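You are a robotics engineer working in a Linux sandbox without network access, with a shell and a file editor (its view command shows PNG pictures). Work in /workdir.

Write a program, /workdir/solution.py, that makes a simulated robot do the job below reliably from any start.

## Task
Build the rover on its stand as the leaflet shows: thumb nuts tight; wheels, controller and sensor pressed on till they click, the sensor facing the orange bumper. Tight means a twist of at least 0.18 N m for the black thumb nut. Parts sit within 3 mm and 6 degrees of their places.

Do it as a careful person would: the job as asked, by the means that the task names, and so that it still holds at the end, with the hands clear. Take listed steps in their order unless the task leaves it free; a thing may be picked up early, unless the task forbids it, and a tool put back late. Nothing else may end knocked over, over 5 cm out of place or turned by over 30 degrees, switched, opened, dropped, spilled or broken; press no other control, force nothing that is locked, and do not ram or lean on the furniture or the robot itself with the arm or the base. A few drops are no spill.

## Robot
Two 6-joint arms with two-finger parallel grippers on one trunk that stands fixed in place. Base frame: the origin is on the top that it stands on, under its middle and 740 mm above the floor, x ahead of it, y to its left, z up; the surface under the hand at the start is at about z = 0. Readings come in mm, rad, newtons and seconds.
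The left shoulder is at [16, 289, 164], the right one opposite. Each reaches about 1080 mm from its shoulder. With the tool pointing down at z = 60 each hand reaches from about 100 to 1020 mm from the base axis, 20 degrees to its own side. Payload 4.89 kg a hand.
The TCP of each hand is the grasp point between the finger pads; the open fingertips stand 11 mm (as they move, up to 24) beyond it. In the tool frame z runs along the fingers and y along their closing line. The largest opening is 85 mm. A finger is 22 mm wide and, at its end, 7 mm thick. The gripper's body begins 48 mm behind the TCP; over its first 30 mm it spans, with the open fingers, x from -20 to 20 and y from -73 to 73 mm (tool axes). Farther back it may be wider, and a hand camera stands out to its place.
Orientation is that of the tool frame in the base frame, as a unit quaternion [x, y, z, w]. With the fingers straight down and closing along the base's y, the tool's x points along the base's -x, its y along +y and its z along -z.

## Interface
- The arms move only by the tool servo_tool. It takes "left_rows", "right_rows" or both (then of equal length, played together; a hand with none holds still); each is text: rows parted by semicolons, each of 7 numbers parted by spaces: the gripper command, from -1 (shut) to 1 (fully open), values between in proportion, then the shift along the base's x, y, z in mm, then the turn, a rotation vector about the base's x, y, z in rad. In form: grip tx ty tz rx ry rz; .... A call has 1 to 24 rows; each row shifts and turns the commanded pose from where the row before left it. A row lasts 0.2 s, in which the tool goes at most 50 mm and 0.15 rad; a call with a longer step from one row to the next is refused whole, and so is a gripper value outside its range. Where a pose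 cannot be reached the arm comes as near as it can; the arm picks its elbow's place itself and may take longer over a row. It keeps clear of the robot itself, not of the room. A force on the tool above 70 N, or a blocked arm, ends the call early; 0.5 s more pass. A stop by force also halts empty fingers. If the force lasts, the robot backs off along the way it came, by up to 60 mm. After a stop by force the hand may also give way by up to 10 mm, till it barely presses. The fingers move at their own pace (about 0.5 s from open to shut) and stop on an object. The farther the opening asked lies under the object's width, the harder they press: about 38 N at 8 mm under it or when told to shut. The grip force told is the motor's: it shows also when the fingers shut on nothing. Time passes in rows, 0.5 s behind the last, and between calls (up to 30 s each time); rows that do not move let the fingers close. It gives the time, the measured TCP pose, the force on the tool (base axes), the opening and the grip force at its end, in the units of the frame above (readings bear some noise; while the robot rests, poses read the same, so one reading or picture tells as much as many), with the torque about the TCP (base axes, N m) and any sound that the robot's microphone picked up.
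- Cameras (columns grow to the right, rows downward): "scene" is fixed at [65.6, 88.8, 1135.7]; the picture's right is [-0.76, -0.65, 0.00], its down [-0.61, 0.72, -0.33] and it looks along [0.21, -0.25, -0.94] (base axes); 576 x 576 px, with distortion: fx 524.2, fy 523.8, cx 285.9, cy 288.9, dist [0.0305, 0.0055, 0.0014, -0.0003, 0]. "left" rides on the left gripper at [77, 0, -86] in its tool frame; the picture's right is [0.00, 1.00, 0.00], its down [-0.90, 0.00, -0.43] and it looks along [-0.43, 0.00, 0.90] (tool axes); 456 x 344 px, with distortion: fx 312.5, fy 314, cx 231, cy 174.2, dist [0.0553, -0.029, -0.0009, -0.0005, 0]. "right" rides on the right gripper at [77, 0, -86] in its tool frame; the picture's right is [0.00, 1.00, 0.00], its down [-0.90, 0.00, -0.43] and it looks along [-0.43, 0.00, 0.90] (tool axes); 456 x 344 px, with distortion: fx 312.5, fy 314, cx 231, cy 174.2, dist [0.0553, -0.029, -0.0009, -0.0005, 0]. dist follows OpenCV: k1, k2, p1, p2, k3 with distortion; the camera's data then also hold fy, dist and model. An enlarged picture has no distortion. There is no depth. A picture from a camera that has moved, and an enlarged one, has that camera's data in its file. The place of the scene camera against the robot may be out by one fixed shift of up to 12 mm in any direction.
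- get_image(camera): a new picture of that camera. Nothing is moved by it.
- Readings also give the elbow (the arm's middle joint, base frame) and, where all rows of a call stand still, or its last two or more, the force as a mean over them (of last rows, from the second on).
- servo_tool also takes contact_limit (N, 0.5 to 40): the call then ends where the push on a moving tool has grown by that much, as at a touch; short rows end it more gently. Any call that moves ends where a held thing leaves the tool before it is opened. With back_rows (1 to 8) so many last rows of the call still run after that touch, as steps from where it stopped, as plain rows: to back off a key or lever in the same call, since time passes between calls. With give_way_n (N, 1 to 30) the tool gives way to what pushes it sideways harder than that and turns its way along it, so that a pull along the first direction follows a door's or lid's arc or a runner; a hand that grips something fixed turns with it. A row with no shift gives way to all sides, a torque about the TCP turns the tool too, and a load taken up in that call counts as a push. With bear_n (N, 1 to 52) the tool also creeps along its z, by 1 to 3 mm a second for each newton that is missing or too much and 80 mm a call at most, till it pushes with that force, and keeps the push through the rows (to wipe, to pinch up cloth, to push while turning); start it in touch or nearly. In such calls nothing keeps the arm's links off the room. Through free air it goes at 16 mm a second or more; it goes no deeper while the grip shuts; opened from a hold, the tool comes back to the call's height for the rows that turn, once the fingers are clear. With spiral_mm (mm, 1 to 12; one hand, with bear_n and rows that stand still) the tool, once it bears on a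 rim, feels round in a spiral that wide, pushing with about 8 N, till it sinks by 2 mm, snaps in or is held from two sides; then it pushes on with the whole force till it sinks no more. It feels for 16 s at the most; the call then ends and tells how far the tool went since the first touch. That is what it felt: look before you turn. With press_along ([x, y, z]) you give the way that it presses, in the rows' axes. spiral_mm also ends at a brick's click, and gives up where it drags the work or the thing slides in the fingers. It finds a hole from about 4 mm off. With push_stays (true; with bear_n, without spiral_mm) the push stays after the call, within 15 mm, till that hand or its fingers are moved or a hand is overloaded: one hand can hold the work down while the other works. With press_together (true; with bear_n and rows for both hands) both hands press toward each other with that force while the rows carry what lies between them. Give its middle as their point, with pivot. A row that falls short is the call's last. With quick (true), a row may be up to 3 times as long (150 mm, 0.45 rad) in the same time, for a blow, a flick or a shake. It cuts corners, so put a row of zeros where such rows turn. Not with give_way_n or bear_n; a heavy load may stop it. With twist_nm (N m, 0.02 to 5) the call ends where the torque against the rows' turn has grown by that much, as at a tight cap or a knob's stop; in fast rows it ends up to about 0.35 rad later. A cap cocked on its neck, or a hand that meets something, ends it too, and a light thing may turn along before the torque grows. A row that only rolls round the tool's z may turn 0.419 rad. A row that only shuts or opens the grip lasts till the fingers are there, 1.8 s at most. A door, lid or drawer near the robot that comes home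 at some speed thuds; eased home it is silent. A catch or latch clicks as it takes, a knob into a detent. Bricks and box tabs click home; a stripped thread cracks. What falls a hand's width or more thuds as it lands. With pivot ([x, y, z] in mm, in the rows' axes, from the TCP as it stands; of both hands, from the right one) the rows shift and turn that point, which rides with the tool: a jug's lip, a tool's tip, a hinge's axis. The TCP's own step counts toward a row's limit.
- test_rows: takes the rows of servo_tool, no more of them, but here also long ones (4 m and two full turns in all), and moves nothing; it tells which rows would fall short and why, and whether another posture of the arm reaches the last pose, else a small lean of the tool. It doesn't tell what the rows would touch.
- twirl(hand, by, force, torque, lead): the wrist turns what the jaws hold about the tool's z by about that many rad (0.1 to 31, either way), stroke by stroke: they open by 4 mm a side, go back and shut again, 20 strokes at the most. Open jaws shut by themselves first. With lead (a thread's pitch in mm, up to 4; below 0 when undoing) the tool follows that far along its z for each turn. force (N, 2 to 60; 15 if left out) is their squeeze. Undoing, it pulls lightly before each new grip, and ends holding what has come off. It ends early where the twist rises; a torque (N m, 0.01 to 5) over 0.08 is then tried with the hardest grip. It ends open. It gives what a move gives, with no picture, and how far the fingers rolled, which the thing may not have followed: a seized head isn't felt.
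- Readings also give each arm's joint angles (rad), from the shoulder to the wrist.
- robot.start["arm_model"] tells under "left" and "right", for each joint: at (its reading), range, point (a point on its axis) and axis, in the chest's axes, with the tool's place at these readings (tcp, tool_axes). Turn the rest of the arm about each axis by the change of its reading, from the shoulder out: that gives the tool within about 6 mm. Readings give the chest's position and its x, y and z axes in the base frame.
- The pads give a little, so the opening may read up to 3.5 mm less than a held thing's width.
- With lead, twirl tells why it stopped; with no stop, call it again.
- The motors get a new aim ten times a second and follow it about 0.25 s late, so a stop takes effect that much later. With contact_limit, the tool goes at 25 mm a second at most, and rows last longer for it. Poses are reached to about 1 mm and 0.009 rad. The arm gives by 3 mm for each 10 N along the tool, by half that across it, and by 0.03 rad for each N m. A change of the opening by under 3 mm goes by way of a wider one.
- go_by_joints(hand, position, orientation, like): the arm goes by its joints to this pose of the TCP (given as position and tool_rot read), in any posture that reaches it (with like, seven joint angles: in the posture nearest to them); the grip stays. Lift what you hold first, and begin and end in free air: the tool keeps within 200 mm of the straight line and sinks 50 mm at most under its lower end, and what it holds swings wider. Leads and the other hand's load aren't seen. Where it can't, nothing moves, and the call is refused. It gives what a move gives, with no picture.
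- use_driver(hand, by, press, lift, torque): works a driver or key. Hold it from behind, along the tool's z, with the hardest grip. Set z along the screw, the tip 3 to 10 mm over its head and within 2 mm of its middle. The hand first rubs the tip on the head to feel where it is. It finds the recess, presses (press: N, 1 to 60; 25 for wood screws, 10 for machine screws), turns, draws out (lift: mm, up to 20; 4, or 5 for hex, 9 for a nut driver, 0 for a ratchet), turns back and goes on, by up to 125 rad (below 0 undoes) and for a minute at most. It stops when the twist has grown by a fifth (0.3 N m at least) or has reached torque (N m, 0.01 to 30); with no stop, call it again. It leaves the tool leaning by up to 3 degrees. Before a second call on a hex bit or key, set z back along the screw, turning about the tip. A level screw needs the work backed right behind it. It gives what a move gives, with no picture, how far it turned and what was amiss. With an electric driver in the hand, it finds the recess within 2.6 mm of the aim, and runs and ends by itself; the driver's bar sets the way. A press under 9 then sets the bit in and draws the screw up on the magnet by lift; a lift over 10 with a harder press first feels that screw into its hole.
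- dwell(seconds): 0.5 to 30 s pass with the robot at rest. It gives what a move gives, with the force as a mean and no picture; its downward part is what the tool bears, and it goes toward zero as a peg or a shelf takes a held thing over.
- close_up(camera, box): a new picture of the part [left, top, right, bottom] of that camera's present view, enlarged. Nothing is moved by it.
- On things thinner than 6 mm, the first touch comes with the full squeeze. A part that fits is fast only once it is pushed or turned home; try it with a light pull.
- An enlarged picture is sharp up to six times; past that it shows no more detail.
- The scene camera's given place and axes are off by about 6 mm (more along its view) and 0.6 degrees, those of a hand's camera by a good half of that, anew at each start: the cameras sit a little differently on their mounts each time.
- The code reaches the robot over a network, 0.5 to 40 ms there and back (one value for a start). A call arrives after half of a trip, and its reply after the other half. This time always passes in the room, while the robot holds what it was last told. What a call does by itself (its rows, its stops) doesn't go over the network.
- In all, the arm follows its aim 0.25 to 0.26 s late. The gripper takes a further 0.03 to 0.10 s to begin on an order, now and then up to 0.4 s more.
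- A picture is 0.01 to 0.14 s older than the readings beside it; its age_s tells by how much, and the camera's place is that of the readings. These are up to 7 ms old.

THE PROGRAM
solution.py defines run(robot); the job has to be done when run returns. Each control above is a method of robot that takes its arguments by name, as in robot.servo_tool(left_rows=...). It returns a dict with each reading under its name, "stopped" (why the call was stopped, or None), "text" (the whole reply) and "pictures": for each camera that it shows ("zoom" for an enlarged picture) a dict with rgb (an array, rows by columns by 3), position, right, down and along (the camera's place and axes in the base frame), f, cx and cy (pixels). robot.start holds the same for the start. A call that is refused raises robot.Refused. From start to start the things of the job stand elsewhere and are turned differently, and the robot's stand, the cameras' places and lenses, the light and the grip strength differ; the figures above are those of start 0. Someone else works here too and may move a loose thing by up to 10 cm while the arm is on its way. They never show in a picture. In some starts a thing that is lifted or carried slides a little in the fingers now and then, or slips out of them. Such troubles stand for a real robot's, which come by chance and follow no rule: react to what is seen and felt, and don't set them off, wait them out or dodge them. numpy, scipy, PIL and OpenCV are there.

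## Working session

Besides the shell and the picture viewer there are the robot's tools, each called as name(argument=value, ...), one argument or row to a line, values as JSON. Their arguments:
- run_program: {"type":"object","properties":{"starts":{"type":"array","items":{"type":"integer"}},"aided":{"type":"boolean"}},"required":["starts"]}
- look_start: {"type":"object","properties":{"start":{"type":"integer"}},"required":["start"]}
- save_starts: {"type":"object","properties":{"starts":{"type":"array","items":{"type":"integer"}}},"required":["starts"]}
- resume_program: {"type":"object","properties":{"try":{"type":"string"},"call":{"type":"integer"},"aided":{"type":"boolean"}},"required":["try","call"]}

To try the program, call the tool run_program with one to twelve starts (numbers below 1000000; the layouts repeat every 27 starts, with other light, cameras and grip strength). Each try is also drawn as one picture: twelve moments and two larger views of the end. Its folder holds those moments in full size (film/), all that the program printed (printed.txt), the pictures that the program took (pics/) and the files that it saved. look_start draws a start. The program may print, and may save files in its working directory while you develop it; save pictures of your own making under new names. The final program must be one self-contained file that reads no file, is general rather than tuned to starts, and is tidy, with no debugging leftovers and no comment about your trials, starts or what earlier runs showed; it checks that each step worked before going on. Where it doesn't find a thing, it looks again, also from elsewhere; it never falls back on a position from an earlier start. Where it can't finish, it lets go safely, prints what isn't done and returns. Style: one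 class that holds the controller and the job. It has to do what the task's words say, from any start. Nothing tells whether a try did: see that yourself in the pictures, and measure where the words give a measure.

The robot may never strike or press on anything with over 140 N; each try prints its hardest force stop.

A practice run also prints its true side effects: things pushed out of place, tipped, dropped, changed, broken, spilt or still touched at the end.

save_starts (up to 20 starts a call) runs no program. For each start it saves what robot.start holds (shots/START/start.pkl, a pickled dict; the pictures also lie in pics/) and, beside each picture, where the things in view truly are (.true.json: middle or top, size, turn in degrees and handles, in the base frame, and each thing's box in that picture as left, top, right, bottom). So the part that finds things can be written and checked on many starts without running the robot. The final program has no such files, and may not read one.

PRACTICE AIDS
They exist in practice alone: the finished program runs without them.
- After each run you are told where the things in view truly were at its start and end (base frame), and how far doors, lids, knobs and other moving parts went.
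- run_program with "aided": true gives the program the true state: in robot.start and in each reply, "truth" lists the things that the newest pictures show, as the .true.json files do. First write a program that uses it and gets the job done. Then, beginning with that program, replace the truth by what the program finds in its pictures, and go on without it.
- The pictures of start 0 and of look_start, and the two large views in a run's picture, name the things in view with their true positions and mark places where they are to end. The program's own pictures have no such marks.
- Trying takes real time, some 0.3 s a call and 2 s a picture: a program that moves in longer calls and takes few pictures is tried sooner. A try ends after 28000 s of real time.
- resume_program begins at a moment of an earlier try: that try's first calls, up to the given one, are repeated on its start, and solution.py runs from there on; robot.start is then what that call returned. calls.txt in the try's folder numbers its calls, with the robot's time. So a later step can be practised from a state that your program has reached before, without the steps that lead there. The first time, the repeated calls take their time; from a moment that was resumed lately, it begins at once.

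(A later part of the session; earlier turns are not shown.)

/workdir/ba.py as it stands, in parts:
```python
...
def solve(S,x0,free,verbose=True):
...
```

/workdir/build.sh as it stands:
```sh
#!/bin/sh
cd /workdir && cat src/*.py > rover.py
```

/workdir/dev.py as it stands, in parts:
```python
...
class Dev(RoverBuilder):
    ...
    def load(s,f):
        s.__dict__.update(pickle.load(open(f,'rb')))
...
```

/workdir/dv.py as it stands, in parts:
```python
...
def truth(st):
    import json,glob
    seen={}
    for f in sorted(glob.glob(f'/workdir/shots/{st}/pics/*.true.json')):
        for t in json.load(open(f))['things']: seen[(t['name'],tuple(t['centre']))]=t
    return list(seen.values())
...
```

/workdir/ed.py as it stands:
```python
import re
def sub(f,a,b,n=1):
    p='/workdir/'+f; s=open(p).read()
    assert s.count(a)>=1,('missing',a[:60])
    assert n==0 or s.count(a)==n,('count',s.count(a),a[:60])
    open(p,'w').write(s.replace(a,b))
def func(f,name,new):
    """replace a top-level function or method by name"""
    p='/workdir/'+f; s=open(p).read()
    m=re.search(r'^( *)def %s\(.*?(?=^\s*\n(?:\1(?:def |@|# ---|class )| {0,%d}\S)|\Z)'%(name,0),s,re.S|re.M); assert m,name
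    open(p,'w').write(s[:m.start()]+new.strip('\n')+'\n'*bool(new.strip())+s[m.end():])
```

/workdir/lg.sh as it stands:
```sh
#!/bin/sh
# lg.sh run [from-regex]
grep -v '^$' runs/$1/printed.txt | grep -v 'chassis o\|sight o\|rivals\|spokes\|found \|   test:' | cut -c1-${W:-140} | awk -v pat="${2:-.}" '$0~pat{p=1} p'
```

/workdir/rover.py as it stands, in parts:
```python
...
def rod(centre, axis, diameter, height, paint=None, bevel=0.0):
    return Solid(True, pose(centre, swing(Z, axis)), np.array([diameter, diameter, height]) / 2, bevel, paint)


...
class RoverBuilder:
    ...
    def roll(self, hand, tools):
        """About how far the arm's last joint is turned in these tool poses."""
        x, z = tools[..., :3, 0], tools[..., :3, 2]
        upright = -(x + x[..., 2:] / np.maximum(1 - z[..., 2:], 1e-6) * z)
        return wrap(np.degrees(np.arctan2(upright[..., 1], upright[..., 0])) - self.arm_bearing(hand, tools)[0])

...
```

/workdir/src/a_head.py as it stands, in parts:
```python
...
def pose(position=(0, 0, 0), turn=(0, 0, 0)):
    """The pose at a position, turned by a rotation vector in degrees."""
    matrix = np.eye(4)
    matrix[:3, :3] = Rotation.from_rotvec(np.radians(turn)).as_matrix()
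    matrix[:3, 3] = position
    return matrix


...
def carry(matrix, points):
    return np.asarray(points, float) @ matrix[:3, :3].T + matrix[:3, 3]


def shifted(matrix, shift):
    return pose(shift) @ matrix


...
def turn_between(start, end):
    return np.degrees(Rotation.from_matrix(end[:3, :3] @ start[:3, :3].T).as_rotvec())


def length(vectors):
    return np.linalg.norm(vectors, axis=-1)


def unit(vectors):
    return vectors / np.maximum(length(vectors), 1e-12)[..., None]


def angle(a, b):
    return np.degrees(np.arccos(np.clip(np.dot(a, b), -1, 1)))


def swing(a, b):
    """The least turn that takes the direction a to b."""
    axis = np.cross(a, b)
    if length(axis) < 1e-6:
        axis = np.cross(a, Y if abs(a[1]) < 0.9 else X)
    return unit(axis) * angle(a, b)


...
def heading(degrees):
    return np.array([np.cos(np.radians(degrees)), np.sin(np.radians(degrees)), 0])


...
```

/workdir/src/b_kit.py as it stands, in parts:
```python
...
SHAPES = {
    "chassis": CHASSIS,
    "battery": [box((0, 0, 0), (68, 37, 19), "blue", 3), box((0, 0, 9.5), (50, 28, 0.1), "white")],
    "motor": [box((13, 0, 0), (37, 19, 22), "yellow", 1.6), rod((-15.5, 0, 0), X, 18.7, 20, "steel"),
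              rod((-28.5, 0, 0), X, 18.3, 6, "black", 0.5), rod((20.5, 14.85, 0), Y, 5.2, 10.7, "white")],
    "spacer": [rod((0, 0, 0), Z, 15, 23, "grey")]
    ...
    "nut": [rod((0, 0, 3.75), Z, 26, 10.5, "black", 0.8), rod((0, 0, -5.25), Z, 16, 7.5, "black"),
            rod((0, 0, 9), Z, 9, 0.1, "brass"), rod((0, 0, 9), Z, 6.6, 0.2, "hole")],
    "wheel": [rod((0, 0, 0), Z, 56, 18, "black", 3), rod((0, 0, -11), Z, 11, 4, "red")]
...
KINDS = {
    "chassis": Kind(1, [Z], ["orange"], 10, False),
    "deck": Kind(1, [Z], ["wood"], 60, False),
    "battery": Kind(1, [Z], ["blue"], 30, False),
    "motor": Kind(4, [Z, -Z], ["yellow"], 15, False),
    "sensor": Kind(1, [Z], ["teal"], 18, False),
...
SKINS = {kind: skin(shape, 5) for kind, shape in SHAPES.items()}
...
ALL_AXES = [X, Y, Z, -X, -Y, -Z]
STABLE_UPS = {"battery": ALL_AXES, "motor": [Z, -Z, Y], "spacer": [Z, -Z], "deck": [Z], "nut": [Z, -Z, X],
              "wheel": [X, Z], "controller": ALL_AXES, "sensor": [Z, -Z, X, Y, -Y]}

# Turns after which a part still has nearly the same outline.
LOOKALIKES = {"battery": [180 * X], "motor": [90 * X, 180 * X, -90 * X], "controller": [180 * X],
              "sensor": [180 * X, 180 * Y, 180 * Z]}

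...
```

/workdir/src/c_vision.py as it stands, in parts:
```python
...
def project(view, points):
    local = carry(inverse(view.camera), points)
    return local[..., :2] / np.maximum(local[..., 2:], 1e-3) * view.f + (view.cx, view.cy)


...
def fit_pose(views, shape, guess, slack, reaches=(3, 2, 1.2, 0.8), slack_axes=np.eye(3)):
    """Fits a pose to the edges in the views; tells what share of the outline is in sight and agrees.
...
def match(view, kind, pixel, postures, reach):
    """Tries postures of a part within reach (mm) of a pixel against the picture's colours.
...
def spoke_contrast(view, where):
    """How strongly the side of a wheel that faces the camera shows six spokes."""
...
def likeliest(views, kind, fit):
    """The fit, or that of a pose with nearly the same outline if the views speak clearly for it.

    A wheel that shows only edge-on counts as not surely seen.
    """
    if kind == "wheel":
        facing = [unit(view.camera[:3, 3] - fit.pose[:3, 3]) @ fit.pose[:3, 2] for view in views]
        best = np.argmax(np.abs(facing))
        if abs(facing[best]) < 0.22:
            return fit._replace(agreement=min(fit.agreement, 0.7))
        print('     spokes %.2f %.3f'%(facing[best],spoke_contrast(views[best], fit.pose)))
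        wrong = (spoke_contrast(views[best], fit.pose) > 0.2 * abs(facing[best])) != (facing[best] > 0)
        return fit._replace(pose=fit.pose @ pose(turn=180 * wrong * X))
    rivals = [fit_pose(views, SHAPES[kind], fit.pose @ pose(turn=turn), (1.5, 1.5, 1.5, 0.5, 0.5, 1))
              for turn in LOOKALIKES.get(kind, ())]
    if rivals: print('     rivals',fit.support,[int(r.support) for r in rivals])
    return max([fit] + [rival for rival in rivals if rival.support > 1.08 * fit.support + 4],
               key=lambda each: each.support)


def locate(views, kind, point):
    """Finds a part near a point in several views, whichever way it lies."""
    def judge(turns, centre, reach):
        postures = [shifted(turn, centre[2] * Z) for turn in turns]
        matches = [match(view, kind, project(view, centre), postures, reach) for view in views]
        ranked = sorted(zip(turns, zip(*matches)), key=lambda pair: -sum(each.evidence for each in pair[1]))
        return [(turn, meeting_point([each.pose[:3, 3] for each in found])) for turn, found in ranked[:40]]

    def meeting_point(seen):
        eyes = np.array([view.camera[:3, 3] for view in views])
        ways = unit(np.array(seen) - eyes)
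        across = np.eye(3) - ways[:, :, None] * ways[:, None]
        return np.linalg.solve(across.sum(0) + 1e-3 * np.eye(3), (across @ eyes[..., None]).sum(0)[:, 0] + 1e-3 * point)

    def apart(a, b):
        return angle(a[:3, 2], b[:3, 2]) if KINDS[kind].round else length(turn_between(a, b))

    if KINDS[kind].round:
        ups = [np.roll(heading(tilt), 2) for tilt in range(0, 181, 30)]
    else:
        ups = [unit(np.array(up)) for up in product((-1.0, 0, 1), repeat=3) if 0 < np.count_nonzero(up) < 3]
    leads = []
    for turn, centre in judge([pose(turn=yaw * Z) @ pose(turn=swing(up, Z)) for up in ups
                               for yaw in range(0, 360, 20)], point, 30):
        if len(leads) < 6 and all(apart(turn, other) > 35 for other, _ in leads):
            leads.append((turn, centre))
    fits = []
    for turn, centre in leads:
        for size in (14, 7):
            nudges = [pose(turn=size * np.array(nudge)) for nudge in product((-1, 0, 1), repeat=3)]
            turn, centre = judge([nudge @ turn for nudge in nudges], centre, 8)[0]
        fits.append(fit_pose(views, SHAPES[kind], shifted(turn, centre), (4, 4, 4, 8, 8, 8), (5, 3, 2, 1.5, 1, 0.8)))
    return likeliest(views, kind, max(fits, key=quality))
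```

```bash
cd /workdir; ./lg.sh 021_start2 'DONE rear right spacer' | grep -v 'locate.*a0.[0-6]' | head -110
```

```text
[512] DONE rear right spacer
[512] SAVED step2 call 523
[517] PLAN deck right cost 0.4 from [ 437. -479.    2.] lean 0 0 roll 27 -36 tcp [-27.    0.   35.6] w 22 36 30
   #535 stop: stopped in row 10 (right hand): the held thing left the tool; the commanded pose is now the measured one
[531] SEARCH deck [ 418.75 -344.25   33.54]
[543]   locate deck o48 [ 415.1  -339.71    1.57   -0.01    0.11  -27.  ] up [-0. -0.  1.] a0.85 s0.99 1027
[567]   locate deck o51 [ 415.21 -339.72    1.41   -0.06   -0.01  -26.98] up [ 0. -0.  1.] a0.86 s0.99 1120
[646]   locate deck o60 [ 415.2  -339.75    1.25   -0.      0.08  -26.99] up [-0. -0.  1.] a0.87 s0.93 949
[737]   locate deck o69 [ 415.08 -339.77    1.02    0.02    0.08  -27.02] up [-0.  0.  1.] a0.86 s0.92 967
[796]   locate deck o75 [ 415.12 -339.66    1.29    0.09    0.14  -27.  ] up [-0.  0.  1.] a0.85 s0.99 1028
[835]   locate deck o78 [ 414.86 -339.56    1.43   -0.06   -0.11  -26.99] up [ 0. -0.  1.] a0.90 s0.85 1069
[884] SEARCH deck None
[955]   locate deck o90 [ 415.18 -339.87    1.21    0.1     0.04  -26.98] up [-0.  0.  1.] a0.86 s0.96 971
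[977]   locate deck o93 [ 415.07 -339.62    1.47    0.03    0.07  -26.99] up [-0.  0.  1.] a0.90 s0.97 1128
[1002] PLAN deck right cost 0.4 from [ 415. -340.   -1.] lean 2 0 roll -20 -36 tcp [-27.    0.   35.6] w 22 36 30
[1018] SEARCH deck [ 414.98 -339.79   -0.69]
[1030]   locate deck o100 [ 415.22 -339.7     1.37   -0.05   -0.01  -26.99] up [ 0. -0.  1.] a0.84 s0.99 992
[1053]   locate deck o103 [ 415.31 -339.76    1.48   -0.01    0.11  -26.97] up [-0. -0.  1.] a0.83 s0.99 992
[1074]   locate deck o106 [ 415.24 -339.69    1.55   -0.01    0.09  -26.99] up [-0. -0.  1.] a0.87 s0.99 1123
[1173] PLAN deck right cost 1.5 from [ 415. -340.   -1.] lean 2 0 roll 160 144 tcp [-27.    0.   35.6] w 22 36 30
[1206]   grip o122 a0.93 s0.41 [ 0.38  0.29 -2.04] [ 0.05  1.05 -0.22]
[1217]    in gap 0.2 [-25.8  -0.2  59.1] F [0.3, 0.0, 0.7] T [0.05, -0.09, -0.03] o 22.2 37.7
[1220]   seat o124 a0.93 s0.72 [ 0.23  0.99 -0.18] [0.22 0.17 0.19]
[1220] DONE deck
[1220] SAVED step3 call 973
[1220] PLAN nut right cost 0.0 from [ 449. -219.    9.] lean 0 0 roll 5 7 tcp [-0.  -0.  20.3] w 26 40 34
[1237] SEARCH nut [ 448.97 -219.24    8.96]
[1251]   locate nut o126 [ 437.87 -261.7    15.4   179.01   -1.22   17.22] up [ 0.19  0.   -0.98] a0.79 s1.00 150
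[1251] PLAN nut right cost 0.0 from [ 480. -131.    9.] lean 0 0 roll 4 7 tcp [-0.  -0.  20.3] w 26 40 34
[1277]   grip o130 a0.96 s0.78 [ 0.01  0.27 -4.28] [0.  0.8 0. ]
[1284]    touch gap 6.6 [-88.8 -34.9  58.2] F [0.5, 0.0, 1.0] T [-0.01, 0.02, -0.01] o 25.0 37.7
[1364]    twirl 19.548 gap 2.3 [-88.3 -34.6  58.6] F [-0.5, 0.4, -0.5] T [0.03, -0.01, 0.06] o 38.7 0.0
   #1046 stop: the twist at the wrist rose to the torque asked for
[1418]    twirl 10.821 gap 1.0 [-88.  -35.5  57.3] F [-0.5, -1.3, -0.3] T [0.04, -0.02, 0.0] o 38.7 0.1
[1422]   seat o132 a0.96 s1.00 [ 0.5  -0.5  -0.44] [ 0.35 -0.41  0.  ]
[1422] DONE front left thumb nut
[1422] PLAN nut right cost 0.0 from [ 427. -321.    9.] lean 0 0 roll 23 -2 tcp [-0.  -0.  20.3] w 26 40 34
[1426] SEARCH nut [ 426.65 -321.15    8.98]
[1439]   locate nut o134 [ 369.57 -227.82   15.51 -117.06  136.63   -0.73] up [ 0.   -0.01 -1.  ] a0.89 s1.00 191
[1439] PLAN nut right cost 0.1 from [ 255. -228.    9.] lean 0 0 roll 50 -2 tcp [-0.  -0.  20.3] w 26 40 34
[1458]   grip o138 a0.88 s0.89 [-0.26  0.32 -0.03] [-0.01 -0.06  0.  ]
[1467]    touch gap 5.2 [-89.   32.9  61.8] F [1.1, -0.2, -2.5] T [0.01, -0.02, 0.01] o 25.9 37.6
[1550]    twirl 19.548 gap 1.6 [-88.9  32.4  57.8] F [-0.1, 0.8, 0.0] T [0.0, -0.01, 0.01] o 38.4 0.0
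   #1117 stop: the twist at the wrist rose to the torque asked for
[1604]    twirl 10.804 gap -0.2 [-88.9  32.1  56. ] F [0.0, -0.7, -0.7] T [0.0, -0.03, -0.03] o 38.4 0.1
[1607]   seat o140 a0.95 s1.00 [ 0.53 -0.74 -0.2 ] [ 0.19 -0.14  0.  ]
[1607] DONE front right thumb nut
[1607] PLAN nut right cost 23.0 from [ 438. -262.   15.] lean 34 47 roll -12 82 tcp [ 17.3   4.6 -14.9] w 26 40 34
[1624]   grip o142 a0.94 s0.92 [-1.83  0.28  1.37] [-0.    6.52 -0.  ]
[1630] PLAN nut right cost 6.3 from [ 440. -260.   13.] lean 47 45 roll 29 -34 tcp [17.3 -4.6 20.9] w 26 40 34
[1637] SEARCH nut [ 440. -260.   13.]
[1652]   locate nut o144 [ 443.11 -257.38   12.47   34.07  -87.63   56.7 ] up [ 0.97 -0.26  0.02] a0.91 s1.00 319
[1652] PLAN nut right cost 4.6 from [ 443. -257.   12.] lean 29 60 roll 73 -72 tcp [17.8 -4.8 13.6] w 26 40 34
[1677]   grip o148 a0.95 s0.84 [0.17 0.32 0.04] [-0.   -0.04 -0.06]
[1682] PLAN nut right cost 0.0 from [ 445. -255.    9.] lean 0 0 roll -35 6 tcp [-0.  -0.  20.3] w 26 40 34
[1702]   grip o150 a0.96 s0.90 [-0.07  0.15 -0.  ] [-0.01  0.    0.  ]
[1711]    touch gap 5.7 [ 88.6 -35.   62.3] F [0.9, 0.5, 0.6] T [-0.02, 0.02, -0.05] o 26.1 38.3
[1792]    twirl 19.548 gap 3.0 [ 89.8 -35.8  59.2] F [0.3, -0.2, 0.5] T [0.0, -0.03, -0.02] o 38.4 0.1
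   #1234 stop: the twist at the wrist rose to the torque asked for
[1847]    twirl 10.821 gap 1.1 [ 89.6 -35.6  57.3] F [-1.3, -0.2, 0.0] T [0.03, 0.0, 0.0] o 38.4 0.0
[1850]   seat o152 a0.95 s1.00 [ 0.81 -0.77 -0.21] [ 0.01 -0.32  0.  ]
[1850] DONE rear left thumb nut
[1850] PLAN nut right cost 16.0 from [ 370. -228.   16.] lean 30 60 roll 96 -38 tcp [ 10.6  -0.  -15.4] w 26 40 34
[1868]   grip o154 a0.62 s0.86 [1.39 0.38 1.98] [  0.05 -25.36  -0.01]
   #1255 stop: stopped in row 5 (right hand): the force on the tool changed by as much as was asked; the commanded pose now l
[1874] PLAN nut right cost 11.4 from [ 370. -250.   13.] lean 0 0 roll -67 -7 tcp [17.3 -0.   3. ] w 26 40 34
[1880] SEARCH nut [ 370. -250.   13.]
[1892]   locate nut o156 [ 352.92 -217.8    15.35 -140.49  111.29   -4.55] up [ 0.03 -0.04 -1.  ] a0.90 s1.00 199
[1892] PLAN nut right cost 16.0 from [ 353. -218.   15.] lean 58 30 roll -49 72 tcp [18.4 -0.  -7.6] w 26 40 34
[1914]   grip o160 a0.92 s0.86 [0.3  0.25 0.03] [ 0.01 -0.02  0.12]
[1919] PLAN nut right cost 8.7 from [ 435. -240.   13.] lean 30 60 roll -139 -62 tcp [18.4 -0.  13.6] w 26 32 34
[1943]   grip o162 a0.71 s0.88 [-0.44  0.36  0.89] [ 0.02 10.85  0.07]
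[1948] PLAN nut right cost 0.0 from [ 435. -240.    9.] lean 0 0 roll -37 -1 tcp [-0.  -0.  20.3] w 26 40 34
[1954] SEARCH nut [ 435. -240.    9.]
[1968] PLAN nut right cost 14.4 from [ 434. -239.    4.] lean 10 15 roll 144 46 tcp [24.4 -0.  -3.5] w 26 40 34
[1984] SEARCH nut [ 434.3  -238.81    4.45]
[1997]   locate nut o168 [ 435.94 -239.95    8.37 -174.19   35.52   -0.93] up [ 0.   -0.04 -1.  ] a0.85 s1.00 155
[1997] PLAN nut right cost 23.4 from [ 436. -240.    8.] lean 2 0 roll 46 8 tcp [  0.    0.  -18.3] w 26 40 34
[2018]   grip o172 a0.85 s0.84 [-0.39  0.4  -0.02] [-0.01 -0.03  0.  ]
[2023] PLAN nut right cost 17.0 from [ 435. -240.    9.] lean 30 60 roll 129 -62 tcp [ 12.6  -0.  -18.9] w 26 40 34
   #1408 stop: stopped in row 17 (right hand): the held thing left the tool; the commanded pose is now the measured one
[2046] SEARCH nut [ 435.57 -240.85   27.48]
[2061] PLAN nut right cost 28.3 from [ 399. -219.    7.] lean 13 15 roll -38 11 tcp [  6.3   1.7 -21.4] w 26 40 34
[2079]   grip o178 a0.82 s0.83 [ 0.59  0.61 -0.37] [  0.02 -18.11   0.  ]
[2089] PLAN nut right cost 23.4 from [ 400. -250.    9.] lean 0 0 roll 54 -6 tcp [  0.    0.  -18.3] w 26 40 34
[2108]   grip o180 a0.88 s0.86 [0.02 0.4  0.06] [ 0.   -0.16  0.  ]
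[2113] PLAN nut right cost 23.4 from [ 400. -250.    9.] lean 0 0 roll 54 -6 tcp [  0.    0.  -18.3] w 26 40 34
[2132]   grip o182 a0.86 s0.85 [-0.01  0.49  0.04] [-0.   -0.13 -0.  ]
[2137] PLAN nut right cost 23.4 from [ 400. -250.    9.] lean 0 0 roll 54 -6 tcp [  0.    0.  -18.3] w 26 40 34
[2153]   grip o184 a0.88 s0.87 [0.27 0.31 0.07] [ 0.   -0.14  0.  ]
[2158] FAILED rear right thumb nut
cpu 384.431399109
```

```bash
cd /workdir; grep -v '^$' runs/021_start6/printed.txt | grep -n 'stop:' | cut -c1-170 | grep -v 'twist at'; echo; grep -v '^$' runs/021_start6/printed.txt | sed -n '1,75p' | grep -v 'rivals\|spokes' | cut -c1-150 | grep -v 'found' | head -50; ls runs/021_start6 | head -20; tail -25 runs/021_start6/calls.txt | cut -c1-200
```

```text
63:   #201 stop: stopped in row 5 (left hand): the force on the tool passed its limit at 92 N (the readings are from after the 
64:   #203 stop: stopped in row 4 (left hand): the force on the tool passed its limit at 98 N (the readings are from after the 
65:   #205 stop: stopped in row 5 (left hand): the force on the tool passed its limit at 91 N (the readings are from after the 
134:   #482 stop: stopped in row 1 (right hand): it sank and bears again, or is held from two sides; the commanded pose is now t

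[28] cal left True [ 0.78 -1.99  2.7   0.11 -0.11 -0.17] [249.64 -50.62  43.74   0.     0.     0.1 ]
[83] cal right True [ 3.47 -1.36  6.24 -0.3   0.18  0.4 ] [249.48 -49.45  43.53   0.     0.    -0.  ]
[115]   locate wheel o1 [  37.53 -294.38   30.2    29.88  -21.31   76.68] up [0.54 0.14 0.83] a0.91 s0.86 460
[115] SEARCH wheel None
[140]   locate wheel o4 [264.84 -77.31  13.66 148.68 -76.4   30.96] up [ 0.39 -0.01 -0.92] a0.42 s0.07 -8
[161]   locate wheel o7 [  46.08 -257.98   34.79   60.31  -61.59   50.12] up [0.96 0.23 0.13] a0.60 s0.38 57
[177]   locate wheel o10 [  -2.48 -316.4    42.71 -103.4   -12.33  -91.27] up [ 0.92 -0.39  0.01] a0.25 s0.46 -170
   #201 stop: stopped in row 5 (left hand): the force on the tool passed its limit at 92 N (the readings are from after the 
   #203 stop: stopped in row 4 (left hand): the force on the tool passed its limit at 98 N (the readings are from after the 
   #205 stop: stopped in row 5 (left hand): the force on the tool passed its limit at 91 N (the readings are from after the 
[216]   locate wheel o13 [685.22 578.75  13.28 120.68 -40.2  127.24] up [ 0.95 -0.32  0.  ] a0.24 s1.00 -406
[236]   locate wheel o16 [  85.84  252.43   20.2   -90.73  -58.05 -114.76] up [0.95 0.3  0.1 ] a0.24 s0.49 -185
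[252]   locate wheel o19 [ 197.98  -15.52   36.42 -124.82  -20.25 -115.39] up [ 1.    0.05 -0.08] a0.15 s0.50 -229
[266]   locate wheel o22 [ 248.75  -24.86  -11.02  -45.39 -144.73  -66.54] up [ 0.43  0.62 -0.65] a0.70 s0.14 58
calls.txt
film
film.png
loc1.pkl
loc10.pkl
loc13.pkl
loc16.pkl
loc19.pkl
loc22.pkl
loc25.pkl
loc28.pkl
loc31.pkl
loc34.pkl
loc4.pkl
loc7.pkl
o001.jpg
o002.jpg
o003.jpg
o004.jpg
o005.jpg
906 1420.6 s test_rows
907 1421.1 s test_rows
908 1427.7 s servo_tool
909 1427.8 s test_rows
910 1427.8 s test_rows
911 1433.0 s servo_tool
912 1434.0 s dwell
913 1434.0 s close_up
914 1435.4 s servo_tool
915 1438.0 s servo_tool
916 1438.0 s close_up
917 1438.7 s servo_tool
918 1439.7 s dwell
919 1439.7 s close_up
920 1440.6 s servo_tool
921 1441.8 s servo_tool
922 1447.1 s servo_tool
923 1450.2 s servo_tool
924 1451.0 s servo_tool
925 1451.0 s close_up
926 1451.0 s close_up
927 1452.1 s servo_tool
928 1453.1 s dwell
929 1453.9 s servo_tool
930 1454.6 s servo_tool
```

```bash
cd /workdir; cat dv.py | head -60; cat mont.py; ls shots/0 shots/0/pics; python3 - <<'EOF'
import json,glob
for s in range(14):
    f=glob.glob(f'shots/{s}/pics/*scene*.true.json')[0]
    d=json.load(open(f))
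    if s==0: print(str(d)[:900])
EOF
```

```text
from rover import *
import rover, pickle
from mont import mont
np.set_printoptions(precision=2,suppress=True,linewidth=200)
def mk(p,fix=np.eye(4)):
    R=Rotation.from_matrix(np.array([p['right'],p['down'],p['along']]).T).as_matrix()
    M=np.eye(4); M[:3,:3]=R; M[:3,3]=p['position']
    return View(p['hand'],p['rgb'].astype(np.float32),M@fix,p['f'],p['cx']-.5,p['cy']-.5,None,[])
def overlay(v,items,scale=1.5,text=''):
    im=cv2.resize(np.clip(v.rgb[:,:,::-1],0,255).astype(np.uint8),None,fx=scale,fy=scale,interpolation=cv2.INTER_CUBIC)
    im=(255*(im/255.)**0.7).astype(np.uint8)
    for shape,M in items:
        eye=v.camera[:3,3]; P,N,c=visible_outline(shape,carry(inverse(M),eye),length(eye-M[:3,3])/v.f*7,placed(v.blockers,inverse(M))); P=P[c]
        for u in project(v,carry(M,P)):
            if abs(u).max()<2000: cv2.circle(im,tuple(np.round(((u+.5)*scale-.5)*8).astype(int).tolist()),6,(255,0,255),-1,cv2.LINE_AA,3)
    cv2.putText(im,text,(3,14),0,0.5,(0,255,255),1)
    return im
def show(M): return np.r_[M[:3,3],turn_between(np.eye(4),M)].round(2)
def gain(v):
    w=v.rgb; m=(w[...,1]>1.08*w[...,0])&(w[...,1]>1.1*w[...,2]); return (MAT_COLOUR/np.median(w[m],0)).astype(np.float32)
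def truth(st):
    import json,glob
    seen={}
    for f in sorted(glob.glob(f'/workdir/shots/{st}/pics/*.true.json')):
        for t in json.load(open(f))['things']: seen[(t['name'],tuple(t['centre']))]=t
    return list(seen.values())
import json
from PIL import Image
def loadview(path,state,hand=None):
    j=json.load(open(path+'.json')); j['rgb']=np.array(Image.open(path+'.png').convert('RGB'))
    hand=hand or j.get('camera') or j.get('of'); j['hand']=hand
    v=mk(j,state['correction'][hand]); return v._replace(rgb=v.rgb*(MAT_COLOUR/np.median(state['mat_colours'][hand],0)).astype(np.float32),tool=mk(j).camera@inverse(CAMERA_MOUNT))
def fitdims(items,make,p0,names,reaches=(2,1.2,.8,.6)):
    """items: list of (views,pose). fits shared dims and a pose for each item"""
    p=np.array(p0,float); poses=[M for _,M in items]
    for reach in reaches:
        sh=make(p)
        poses=[fit_pose(vs,sh,M,(1,1,.5,1,1,1),(reach,reach)).pose for (vs,_),M in zip(items,poses)]
        data=[]
        for (vs,_),M in zip(items,poses):
            for v in vs:
                loc,pl,off,_,_=find_edges(v,sh,M,reach)
                d=np.array([abs(distance(s._replace(half=s.half-s.bevel),loc)-s.bevel) for s in sh]); own=d.argmin(0)
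                data.append((M,loc,pl,off,own))
        def res(q):
            s2=make(q); out=[]
            for M,loc,pl,off,own in data:
                L=loc.copy()
                for k,(a,b) in enumerate(zip(sh,s2)):
                    m=own==k
                    if m.any(): L[m]=carry(b.frame,carry(inverse(a.frame),loc[m])/a.half*b.half)
                out.append((carry(M,L)*pl).sum(1)-off)
            return np.r_[np.concatenate(out),0.05*(q-p0)]
        p=least_squares(res,p,loss='cauchy',f_scale=reach/4).x
    print(dict(zip(names,p.round(2)))); return p,poses
import sys, cv2, numpy as np
def mont(files, out, cols=2, h=None):
    ims=[cv2.imread(f) if isinstance(f,str) else f for f in files]
    if h: ims=[cv2.resize(i,(int(i.shape[1]*h/i.shape[0]),h),interpolation=cv2.INTER_AREA) for i in ims]
    H=max(i.shape[0] for i in ims); W=max(i.shape[1] for i in ims)
    rows=(len(ims)+cols-1)//cols
    M=np.zeros((rows*H,cols*W,3),np.uint8)
    for k,i in enumerate(ims):
        M[k//cols*H:k//cols*H+i.shape[0],k%cols*W:k%cols*W+i.shape[1]]=i
    cv2.imwrite(out,M)
if __name__=='__main__':
    mont(sys.argv[4:],sys.argv[1],int(sys.argv[2]),int(sys.argv[3]) or None)
shots/0:
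pics
start.pkl

shots/0/pics:
000_left.json
000_left.png
000_left.true.json
000_right.json
000_right.png
000_right.true.json
000_scene.json
000_scene.png
000_scene.true.json
{'time_s': 0.0, 'things': [{'name': 'yellow gear motor', 'centre': [240.0, 36.0, 11.0], 'size': [63.0, 22.0, 30.0], 'yaw': 24.0, 'tilt': 90, 'foot_top_z': [0.0, 22.0], 'box': [217, 380, 248, 401]}, {'name': 'yellow gear motor', 'centre': [128.0, 111.0, 11.0], 'size': [63.0, 22.0, 30.0], 'yaw': -149.0, 'tilt': 90, 'foot_top_z': [0.0, 22.0], 'box': [232, 445, 264, 461]}, {'name': 'yellow gear motor', 'centre': [218.0, -186.0, 11.0], 'size': [63.0, 22.0, 30.0], 'yaw': -9.0, 'tilt': 90, 'foot_top_z': [0.0, 22.0], 'box': [293, 309, 318, 335]}, {'name': 'yellow gear motor', 'centre': [328.0, -260.0, 11.0], 'size': [63.0, 22.0, 30.0], 'yaw': -166.0, 'tilt': 90, 'foot_top_z': [0.0, 22.0], 'box': [275, 258, 304, 278]}, {'name': 'blue battery pack', 'centre': [439.0, 60.0, 10.0], 'size': [37.0, 68.0, 19.0], 'yaw': -171.0, 'tilt': 0, 'foot_top_z': [0.0, 19.0], 'box': [141, 322, 173, 356]}, {'name':
```

```bash
cd /workdir; python3 - <<'EOF'
from dv import *
import collections
P=collections.defaultdict(list)
for s in range(14):
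    for t in truth(s): P[t['name']].append(t['centre']+[s]+t['size'])
for k,v in P.items():
    v=np.array(v); print(k,len(v),'x',v[:,0].min(),v[:,0].max(),'y',v[:,1].min(),v[:,1].max(),'z',v[:,2].min(),v[:,2].max(),'size',v[0,4:])
EOF
python3 mont.py tmp/m.png 3 460 shots/{0,2,3,6,8,11}/pics/000_scene.png
```

```text
yellow gear motor 54 x 113.0 365.0 y -278.0 287.0 z 11.0 11.0 size [63. 22. 30.]
blue battery pack 14 x 36.0 442.0 y -109.0 412.0 z 10.0 10.0 size [37. 68. 19.]
wooden deck 14 x 345.0 591.0 y -480.0 -254.0 z 26.0 26.0 size [130. 200.  52.]
white spacer 55 x 78.0 501.0 y -259.0 481.0 z 12.0 12.0 size [15. 15. 23.]
rover wheel 50 x 38.0 333.0 y -472.0 411.0 z 29.0 34.0 size [56. 55. 22.]
black thumb nut 37 x 108.0 484.0 y -446.0 227.0 z 9.0 9.0 size [26. 26. 18.]
```

View /workdir/tmp/m.png

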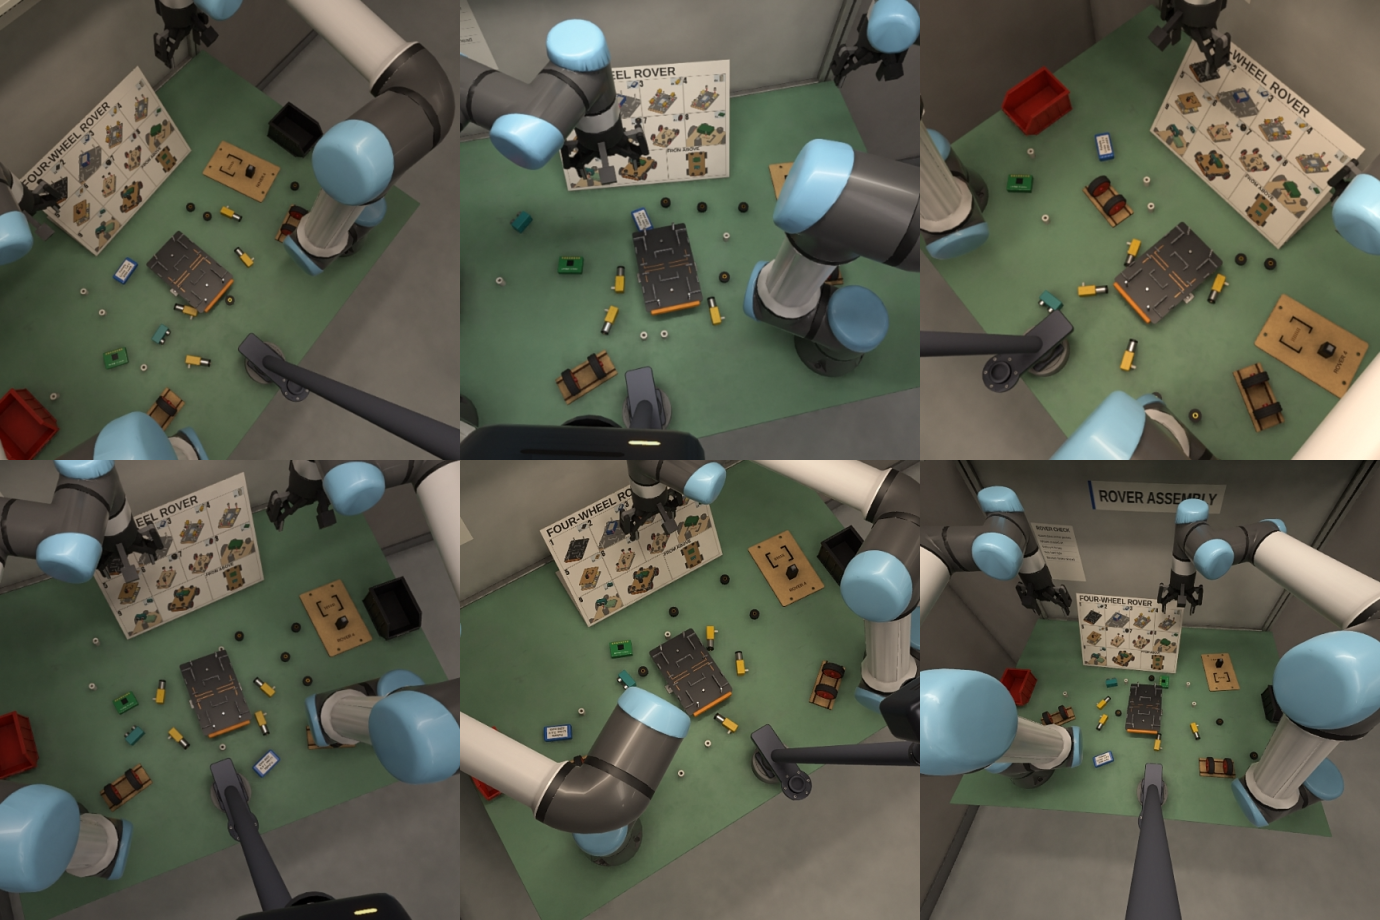

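```bash
cd /workdir; nproc; free -g | head -2; python3 mont.py tmp/m.png 4 240 runs/021_start2/o{126,127,134,135,144,145,168,169}.jpg runs/021_start3/o{110,111,125,126}.jpg
```

```text
2
               total        used        free      shared  buff/cache   available
Mem:               3           0           3           0           0           3
```

View /workdir/tmp/m.png

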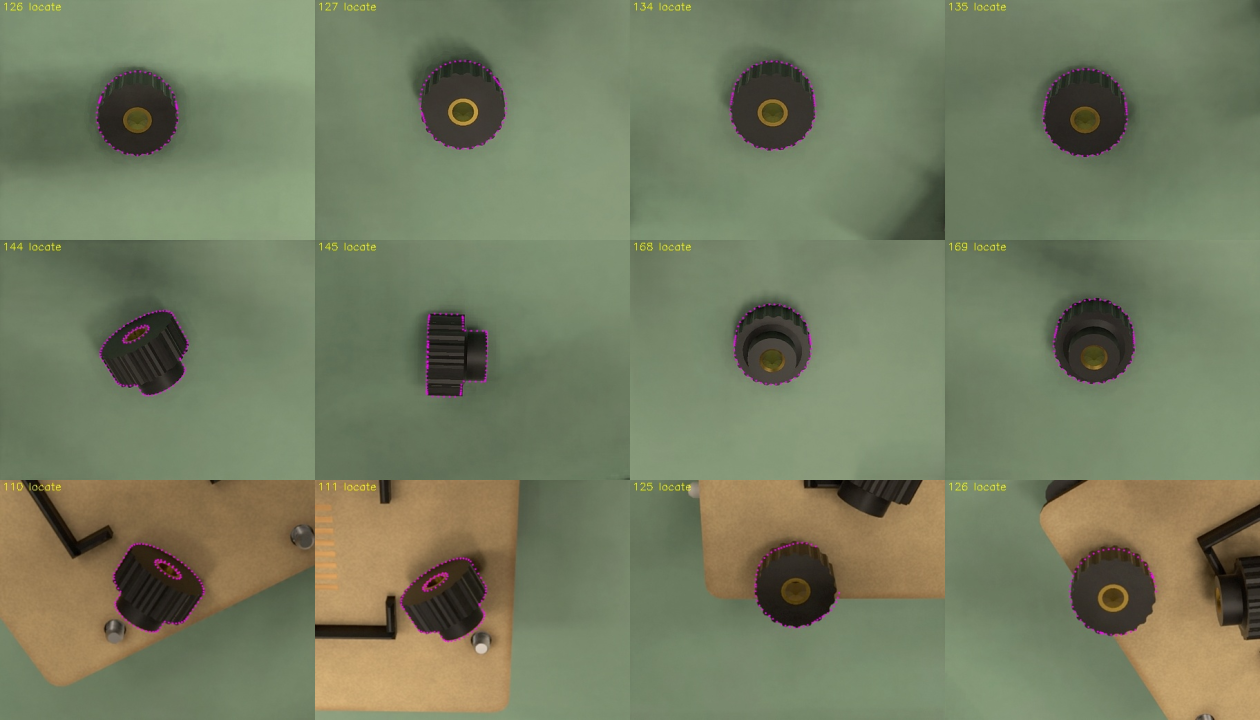

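```bash
cd /workdir; python3 mont.py tmp/m.png 4 260 runs/021_start6/o{001,002,003,007,008,009}.jpg runs/021_start11/o{006,007}.jpg; python3 - <<'EOF'
from dv import *
for s in range(14):
    st=pickle.load(open(f'shots/{s}/start.pkl','rb'))
    print(s,st['left_position'],st['right_position'],np.round(st['arm_model']['right']['point'][0]),[(t['centre'],t['tilt']) for t in truth(s) if 'wheel' in t['name']])
EOF
grep -v '^$' runs/021_start6/printed.txt | grep 'found wheel'
```

```text
0 [548.9, 116.4, 306.6] [586.5, -379.5, 359.7] [  60. -420.    0.] [([119.0, 230.0, 34.0], 90), ([165.0, -316.0, 34.0], 90), ([179.0, -374.0, 34.0], 90)]
1 [516.6, 219.3, 275.4] [515.4, -221.9, 313.4] [  60. -420.    0.] [([210.0, 227.0, 34.0], 90), ([202.0, 286.0, 34.0], 90), ([299.0, -387.0, 34.0], 90), ([270.0, -440.0, 34.0], 90)]
2 [387.7, -22.9, 348.0] [531.2, -572.3, 302.5] [  60. -420.    0.] [([111.0, 86.0, 34.0], 90), ([90.0, 143.0, 34.0], 90), ([215.0, -472.0, 34.0], 90)]
3 [538.0, 158.7, 349.2] [500.3, -254.0, 366.4] [  60. -420.    0.] [([315.0, 145.0, 34.0], 90), ([319.0, 205.0, 34.0], 90), ([277.0, -325.0, 34.0], 90), ([254.0, -381.0, 34.0], 90)]
4 [574.8, 234.9, 287.0] [558.1, -246.5, 280.5] [  60. -420.    0.] [([102.0, 236.0, 34.0], 90), ([227.0, -303.0, 34.0], 90), ([229.0, -363.0, 34.0], 90)]
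5 [554.4, 84.7, 310.1] [540.3, -459.2, 283.0] [  60. -420.    0.] [([181.0, 238.0, 34.0], 90), ([172.0, 298.0, 34.0], 90), ([217.0, -333.0, 34.0], 90), ([223.0, -393.0, 34.0], 90)]
6 [473.3, 38.8, 358.4] [459.6, -321.6, 349.9] [  60. -420.    0.] [([112.0, 211.0, 34.0], 90), ([96.0, 269.0, 34.0], 90), ([38.0, -293.0, 29.0], 34)]
7 [481.3, 288.4, 375.2] [653.4, -282.1, 272.1] [  60. -420.    0.] [([193.0, 274.0, 34.0], 90), ([176.0, 331.0, 34.0], 90), ([140.0, -256.0, 34.0], 90), ([140.0, -316.0, 34.0], 90)]
8 [499.9, 528.7, 376.5] [561.1, -12.0, 304.9] [  60. -420.    0.] [([232.0, 402.0, 34.0], 90), ([76.0, -211.0, 34.0], 90), ([112.0, -259.0, 34.0], 90)]
9 [469.2, 365.3, 362.4] [542.9, -141.2, 359.7] [  60. -420.    0.] [([127.0, 207.0, 34.0], 90), ([197.0, -250.0, 34.0], 90), ([213.0, -308.0, 34.0], 90)]
10 [610.4, 371.2, 332.0] [529.8, -184.6, 325.7] [  60. -420.    0.] [([333.0, 189.0, 34.0], 90), ([319.0, 247.0, 34.0], 90), ([232.0, -388.0, 34.0], 90), ([264.0, -439.0, 34.0], 90)]
11 [478.9, 362.0, 323.9] [558.8, -48.2, 291.3] [  60. -420.    0.] [([257.0, 360.0, 34.0], 90), ([226.0, 411.0, 34.0], 90), ([98.0, -189.0, 34.0], 90), ([99.0, -249.0, 34.0], 90)]
12 [511.5, 230.4, 362.1] [459.4, -120.2, 378.9] [  60. -420.    0.] [([228.0, 323.0, 34.0], 90), ([221.0, 382.0, 34.0], 90), ([311.0, -212.0, 34.0], 90), ([311.0, -272.0, 34.0], 90)]
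13 [478.2, 293.3, 378.9] [554.4, -85.7, 329.4] [  60. -420.    0.] [([264.0, 350.0, 34.0], 90), ([243.0, 406.0, 34.0], 90), ([102.0, -118.0, 34.0], 90), ([118.0, -176.0, 34.0], 90)]
[33]   found wheel [ 95.  270.1  33.9] 1.0
[33]   found wheel [111.5 212.4  33.9] 1.0
[33]   found wheel [24.2 29.3 34. ] 0.3
[41]   found wheel [694.2  53.9  34. ] 0.35
[45]   found wheel [568.7 642.2  34. ] 0.54
[86]   found wheel [  51.8 -260.2   34. ] 0.56
[86]   found wheel [  71.9 -357.6   34. ] 0.1
[86]   found wheel [33.6 -7.9 34. ] 0.25
[96]   found wheel [ 547.6 -691.5   34. ] 0.13
[100]   found wheel [ 264.4 -546.2   34. ] 0.41
[100]   found wheel [-19.2  -3.7  34. ] 0.26
[115]   found wheel [  37.5 -294.4   30.2] 0.91
[140]   found wheel [264.8 -77.3  13.7] 0.05
[161]   found wheel [  46.1 -258.    34.8] 0.38
[177]   found wheel [  -2.5 -316.4   42.7] 0.19
[216]   found wheel [685.2 578.8  13.3] 0.24
[236]   found wheel [ 85.8 252.4  20.2] 0.2
[252]   found wheel [198.  -15.5  36.4] 0.13
[266]   found wheel [248.7 -24.9 -11. ] 0.17
[281]   found wheel [321.2 -80.1  43.9] 0.15
[295]   found wheel [301.5  83.3  -0.6] 0.62
[316]   found wheel [173.1  79.7  18.8] 0.47
[347]   found wheel [ 224.5 -179.9   13.2] 0.33
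```

View /workdir/tmp/m.png

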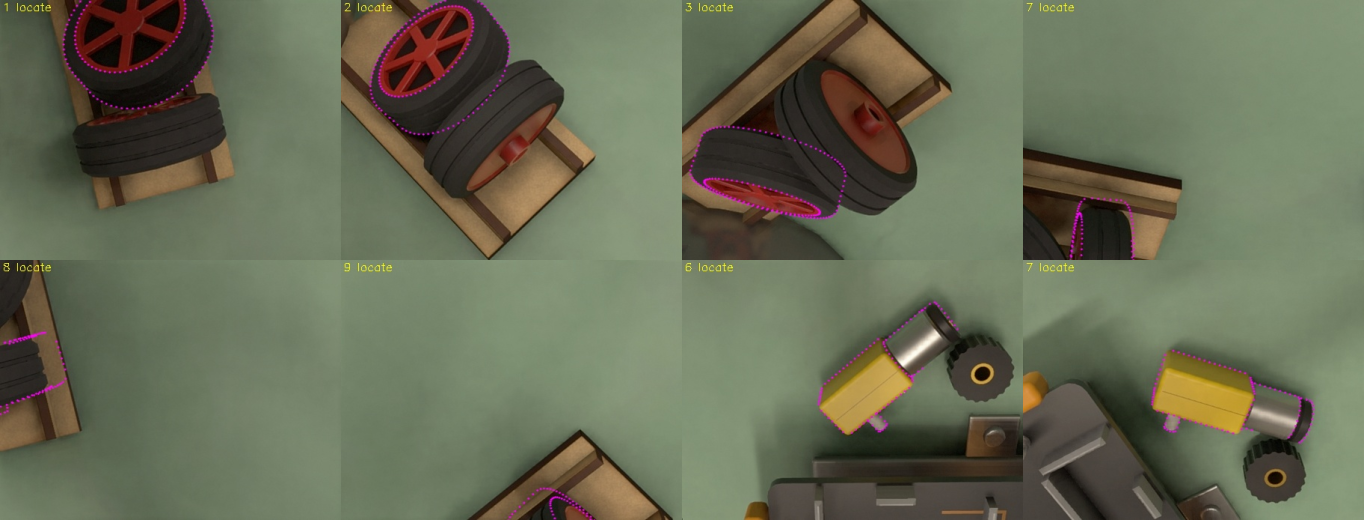

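```bash
cd /workdir; cat > tmp/e1.py <<'EOF'
from ed import *
sub('src/b_kit.py','''rod((0, 0, 9), Z, 9, 0.1, "brass"), rod((0, 0, 9), Z, 6.6, 0.2, "hole")],''',
 '''rod((0, 0, 9), Z, 9, 0.1, "brass"), rod((0, 0, 9), Z, 6.6, 0.2, "hole"), rod((0, 0, -9), Z, 8, 0.1, "hole")],''')
sub('src/b_kit.py','''STABLE_UPS = {"battery": ALL_AXES, "motor": [Z, -Z, Y], "spacer": [Z, -Z], "deck": [Z], "nut": [Z, -Z, X],
              "wheel": [X, Z], "controller": ALL_AXES, "sensor": [Z, -Z, X, Y, -Y]}''',
'''STABLE_UPS = {"battery": ALL_AXES, "motor": [Z, -Z, Y], "spacer": [Z, -Z, X], "deck": [Z], "nut": [Z, -Z, X],
              "wheel": [X, Z, -Z], "controller": ALL_AXES, "sensor": [Z, -Z, X, Y, -Y]}''')
sub('src/b_kit.py','''LOOKALIKES = {"battery": [180 * X], "motor": [90 * X, 180 * X, -90 * X], "controller": [180 * X],
              "sensor": [180 * X, 180 * Y, 180 * Z]}''','''LOOKALIKES = {"battery": [180 * X], "motor": [90 * X, 180 * X, -90 * X], "nut": [180 * X], "controller": [180 * X],
              "sensor": [180 * X, 180 * Y, 180 * Z]}''')
sub('src/c_vision.py','''        print('     spokes %.2f %.3f'%(facing[best],spoke_contrast(views[best], fit.pose)))
''','')
sub('src/c_vision.py','''    if rivals: print('     rivals',fit.support,[int(r.support) for r in rivals])
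''','')
func('src/c_vision.py','locate','''
def locate(views, kind, point):
    """The fits of a part near a point in several views, whichever way it lies; the best supported first."""
    def judge(turns, centre, reach):
        postures = [shifted(turn, centre[2] * Z) for turn in turns]
        matches = [match(view, kind, project(view, centre), postures, reach) for view in views]
        ranked = sorted(zip(turns, zip(*matches)), key=lambda pair: -sum(each.evidence for each in pair[1]))
        return [(turn, meeting_point([each.pose[:3, 3] for each in found])) for turn, found in ranked]

    def meeting_point(seen):
        eyes = np.array([view.camera[:3, 3] for view in views])
        ways = unit(np.array(seen) - eyes)
        across = np.eye(3) - ways[:, :, None] * ways[:, None]
        return np.linalg.solve(across.sum(0) + 1e-3 * np.eye(3), (across @ eyes[..., None]).sum(0)[:, 0] + 1e-3 * point)

    def apart(a, b):
        return angle(a[:3, 2], b[:3, 2]) if KINDS[kind].round else length(turn_between(a, b))

    def refined(turn, centre, nudges, tilt):
        for size in (14, 7):
            turn, centre = judge([pose(turn=size * np.array(nudge)) @ turn for nudge in nudges], centre, 8)[0]
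        return fit_pose(views, SHAPES[kind], shifted(turn, centre), (4, 4, 4, tilt, tilt, 8), (5, 3, 2, 1.5, 1, 0.8))

    if KINDS[kind].round:
        ups = [np.roll(heading(tilt), 2) for tilt in range(0, 181, 30)]
        ups = [up[[1, 0, 2]] for up in ups] if ups[3][0] < 0.9 else ups
    else:
        ups = [unit(np.array(up)) for up in product((-1.0, 0, 1), repeat=3) if 0 < np.count_nonzero(up) < 3]
    ranked = judge([pose(turn=yaw * Z) @ pose(turn=swing(up, Z)) for up in ups for yaw in range(0, 360, 20)], point, 30)
    leads = []
    for turn, centre in ranked:
        if len(leads) < 6 and all(apart(turn, other) > 35 for other, _ in leads):
            leads.append((turn, centre))
    fits = [refined(*lead, list(product((-1, 0, 1), repeat=3)), 8) for lead in leads]
    for up in STABLE_UPS[kind]:
        fits.append(refined(*next(lead for lead in ranked if lead[0][2, :3] @ up > 0.999), (0 * Z, Z, -Z), 2))
    return sorted(fits, key=lambda fit: -fit.support)
''')
sub('src/c_vision.py','''        ups = [np.roll(heading(tilt), 2) for tilt in range(0, 181, 30)]
        ups = [up[[1, 0, 2]] for up in ups] if ups[3][0] < 0.9 else ups
''','''        ups = [np.roll(heading(tilt), 2) for tilt in range(0, 181, 30)]
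''')
EOF
python3 tmp/e1.py 2>&1 || PYTHONPATH=. python3 tmp/e1.py; ./build.sh; cat > t12.py <<'EOF'
from dv import *
import sys,time
print(np.roll(heading(0),2),np.roll(heading(90),2))
for f in sys.argv[1:]:
    views,kind,old=pickle.load(open('runs/'+f+'.pkl','rb')); t=time.time()
    fits=locate(views,kind,old.pose[:3,3]+(5,-5,0))
    print(f,kind,'%.1fs'%(time.time()-t))
    for x in fits[:3]: print('    ',x.pose[:3,3].round(1),'up',x.pose[2,:3],'a%.2f s%.2f %d'%x[1:],'low %.1f'%carry(x.pose,SKINS[kind])[:,2].min())
EOF
python3 t12.py 021_start2/loc{126,134,144,156,168} 021_start3/loc{110,125,217} 021_start8/loc62 021_start11/loc6
```

```text
[0. 0. 1.] [1. 0. 0.]
021_start2/loc126 nut 3.8s
     [ 438.5 -261.7    8.3] up [ 0. -0.  1.] a0.98 s1.00 361 low -0.7
     [ 438.5 -261.7   15.9] up [-0. -0. -1.] a0.78 s1.00 182 low 6.8
     [ 437.6 -261.7   15.3] up [ 0.17  0.16 -0.97] a0.67 s1.00 112 low 3.6
021_start2/loc134 nut 3.7s
     [ 369.6 -227.8    8.1] up [ 0.01 -0.    1.  ] a0.90 s1.00 286 low -1.0
     [ 369.6 -227.9   15.7] up [-0.01 -0.03 -1.  ] a0.79 s1.00 179 low 6.3
     [ 369.4 -227.8   15. ] up [ 0.07 -0.01 -1.  ] a0.76 s1.00 169 low 5.0
021_start2/loc144 nut 3.7s
     [ 443.1 -257.4   12.4] up [ 0.97 -0.23  0.02] a0.91 s1.00 317 low -0.5
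     [ 443.1 -257.4   12.4] up [0.99 0.11 0.01] a0.91 s1.00 315 low -0.5
     [ 443.1 -257.4   12.4] up [1.   0.   0.01] a0.91 s1.00 314 low -0.6
021_start2/loc156 nut 3.5s
     [ 353.  -217.8    8.3] up [ 0.01 -0.01  1.  ] a0.92 s1.00 294 low -0.8
     [ 353.  -217.9   15.7] up [-0.01 -0.02 -1.  ] a0.80 s1.00 180 low 6.4
     [ 352.8 -217.7   15.1] up [ 0.05 -0.06 -1.  ] a0.78 s1.00 174 low 5.1
021_start2/loc168 nut 3.5s
     [ 436.  -239.9    8.4] up [-0.   -0.01 -1.  ] a0.85 s1.00 198 low -0.7
     [ 436.  -239.9    8.4] up [ 0. -0. -1.] a0.84 s1.00 194 low -0.7
     [ 436.  -239.8    1.1] up [0.01 0.01 1.  ] a0.75 s1.00 166 low -8.1
021_start3/loc110 nut 3.7s
     [377.7 -64.9  83.3] up [1.   0.06 0.02] a0.94 s1.00 340 low 70.3
     [377.7 -64.9  83.3] up [0.95 0.3  0.02] a0.94 s1.00 336 low 70.3
     [377.8 -64.9  83.3] up [1.   0.   0.02] a0.93 s1.00 334 low 70.3
021_start3/loc125 nut 4.3s
     [387.9 -83.8  79. ] up [0.01 0.01 1.  ] a0.91 s0.92 270 low 70.0
     [387.8 -83.8  86.1] up [ 0.04 -0.02 -1.  ] a0.76 s0.89 140 low 76.5
     [387.7 -83.9  85.5] up [ 0.09 -0.07 -0.99] a0.68 s0.90 103 low 75.1
021_start3/loc217 nut 3.7s
     [387.9 -83.6  79.4] up [0.01 0.02 1.  ] a0.93 s1.00 311 low 70.3
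     [387.9 -83.6  79.4] up [-0.    0.02  1.  ] a0.91 s1.00 301 low 70.3
     [387.8 -83.8  86.7] up [ 0.02 -0.01 -1.  ] a0.81 s1.00 204 low 77.4
021_start8/loc62 nut 3.6s
     [387.7  16.2  78.9] up [-0.   -0.01  1.  ] a0.93 s1.00 318 low 69.8
     [387.7  16.2  78.9] up [-0.   -0.01  1.  ] a0.92 s1.00 312 low 69.8
     [387.6  16.2  86.3] up [ 0.    0.01 -1.  ] a0.74 s1.00 151 low 77.2
021_start11/loc6 motor 5.0s
     [248.7 150.7  10.1] up [-0.01  0.03  1.  ] a0.87 s0.89 298 low -1.5
     [248.7 150.7  10.1] up [-0.01  0.03  1.  ] a0.86 s0.89 297 low -1.4
     [248.7 150.7  10.1] up [-0.01 -0.03 -1.  ] a0.74 s0.89 199 low -1.5
```

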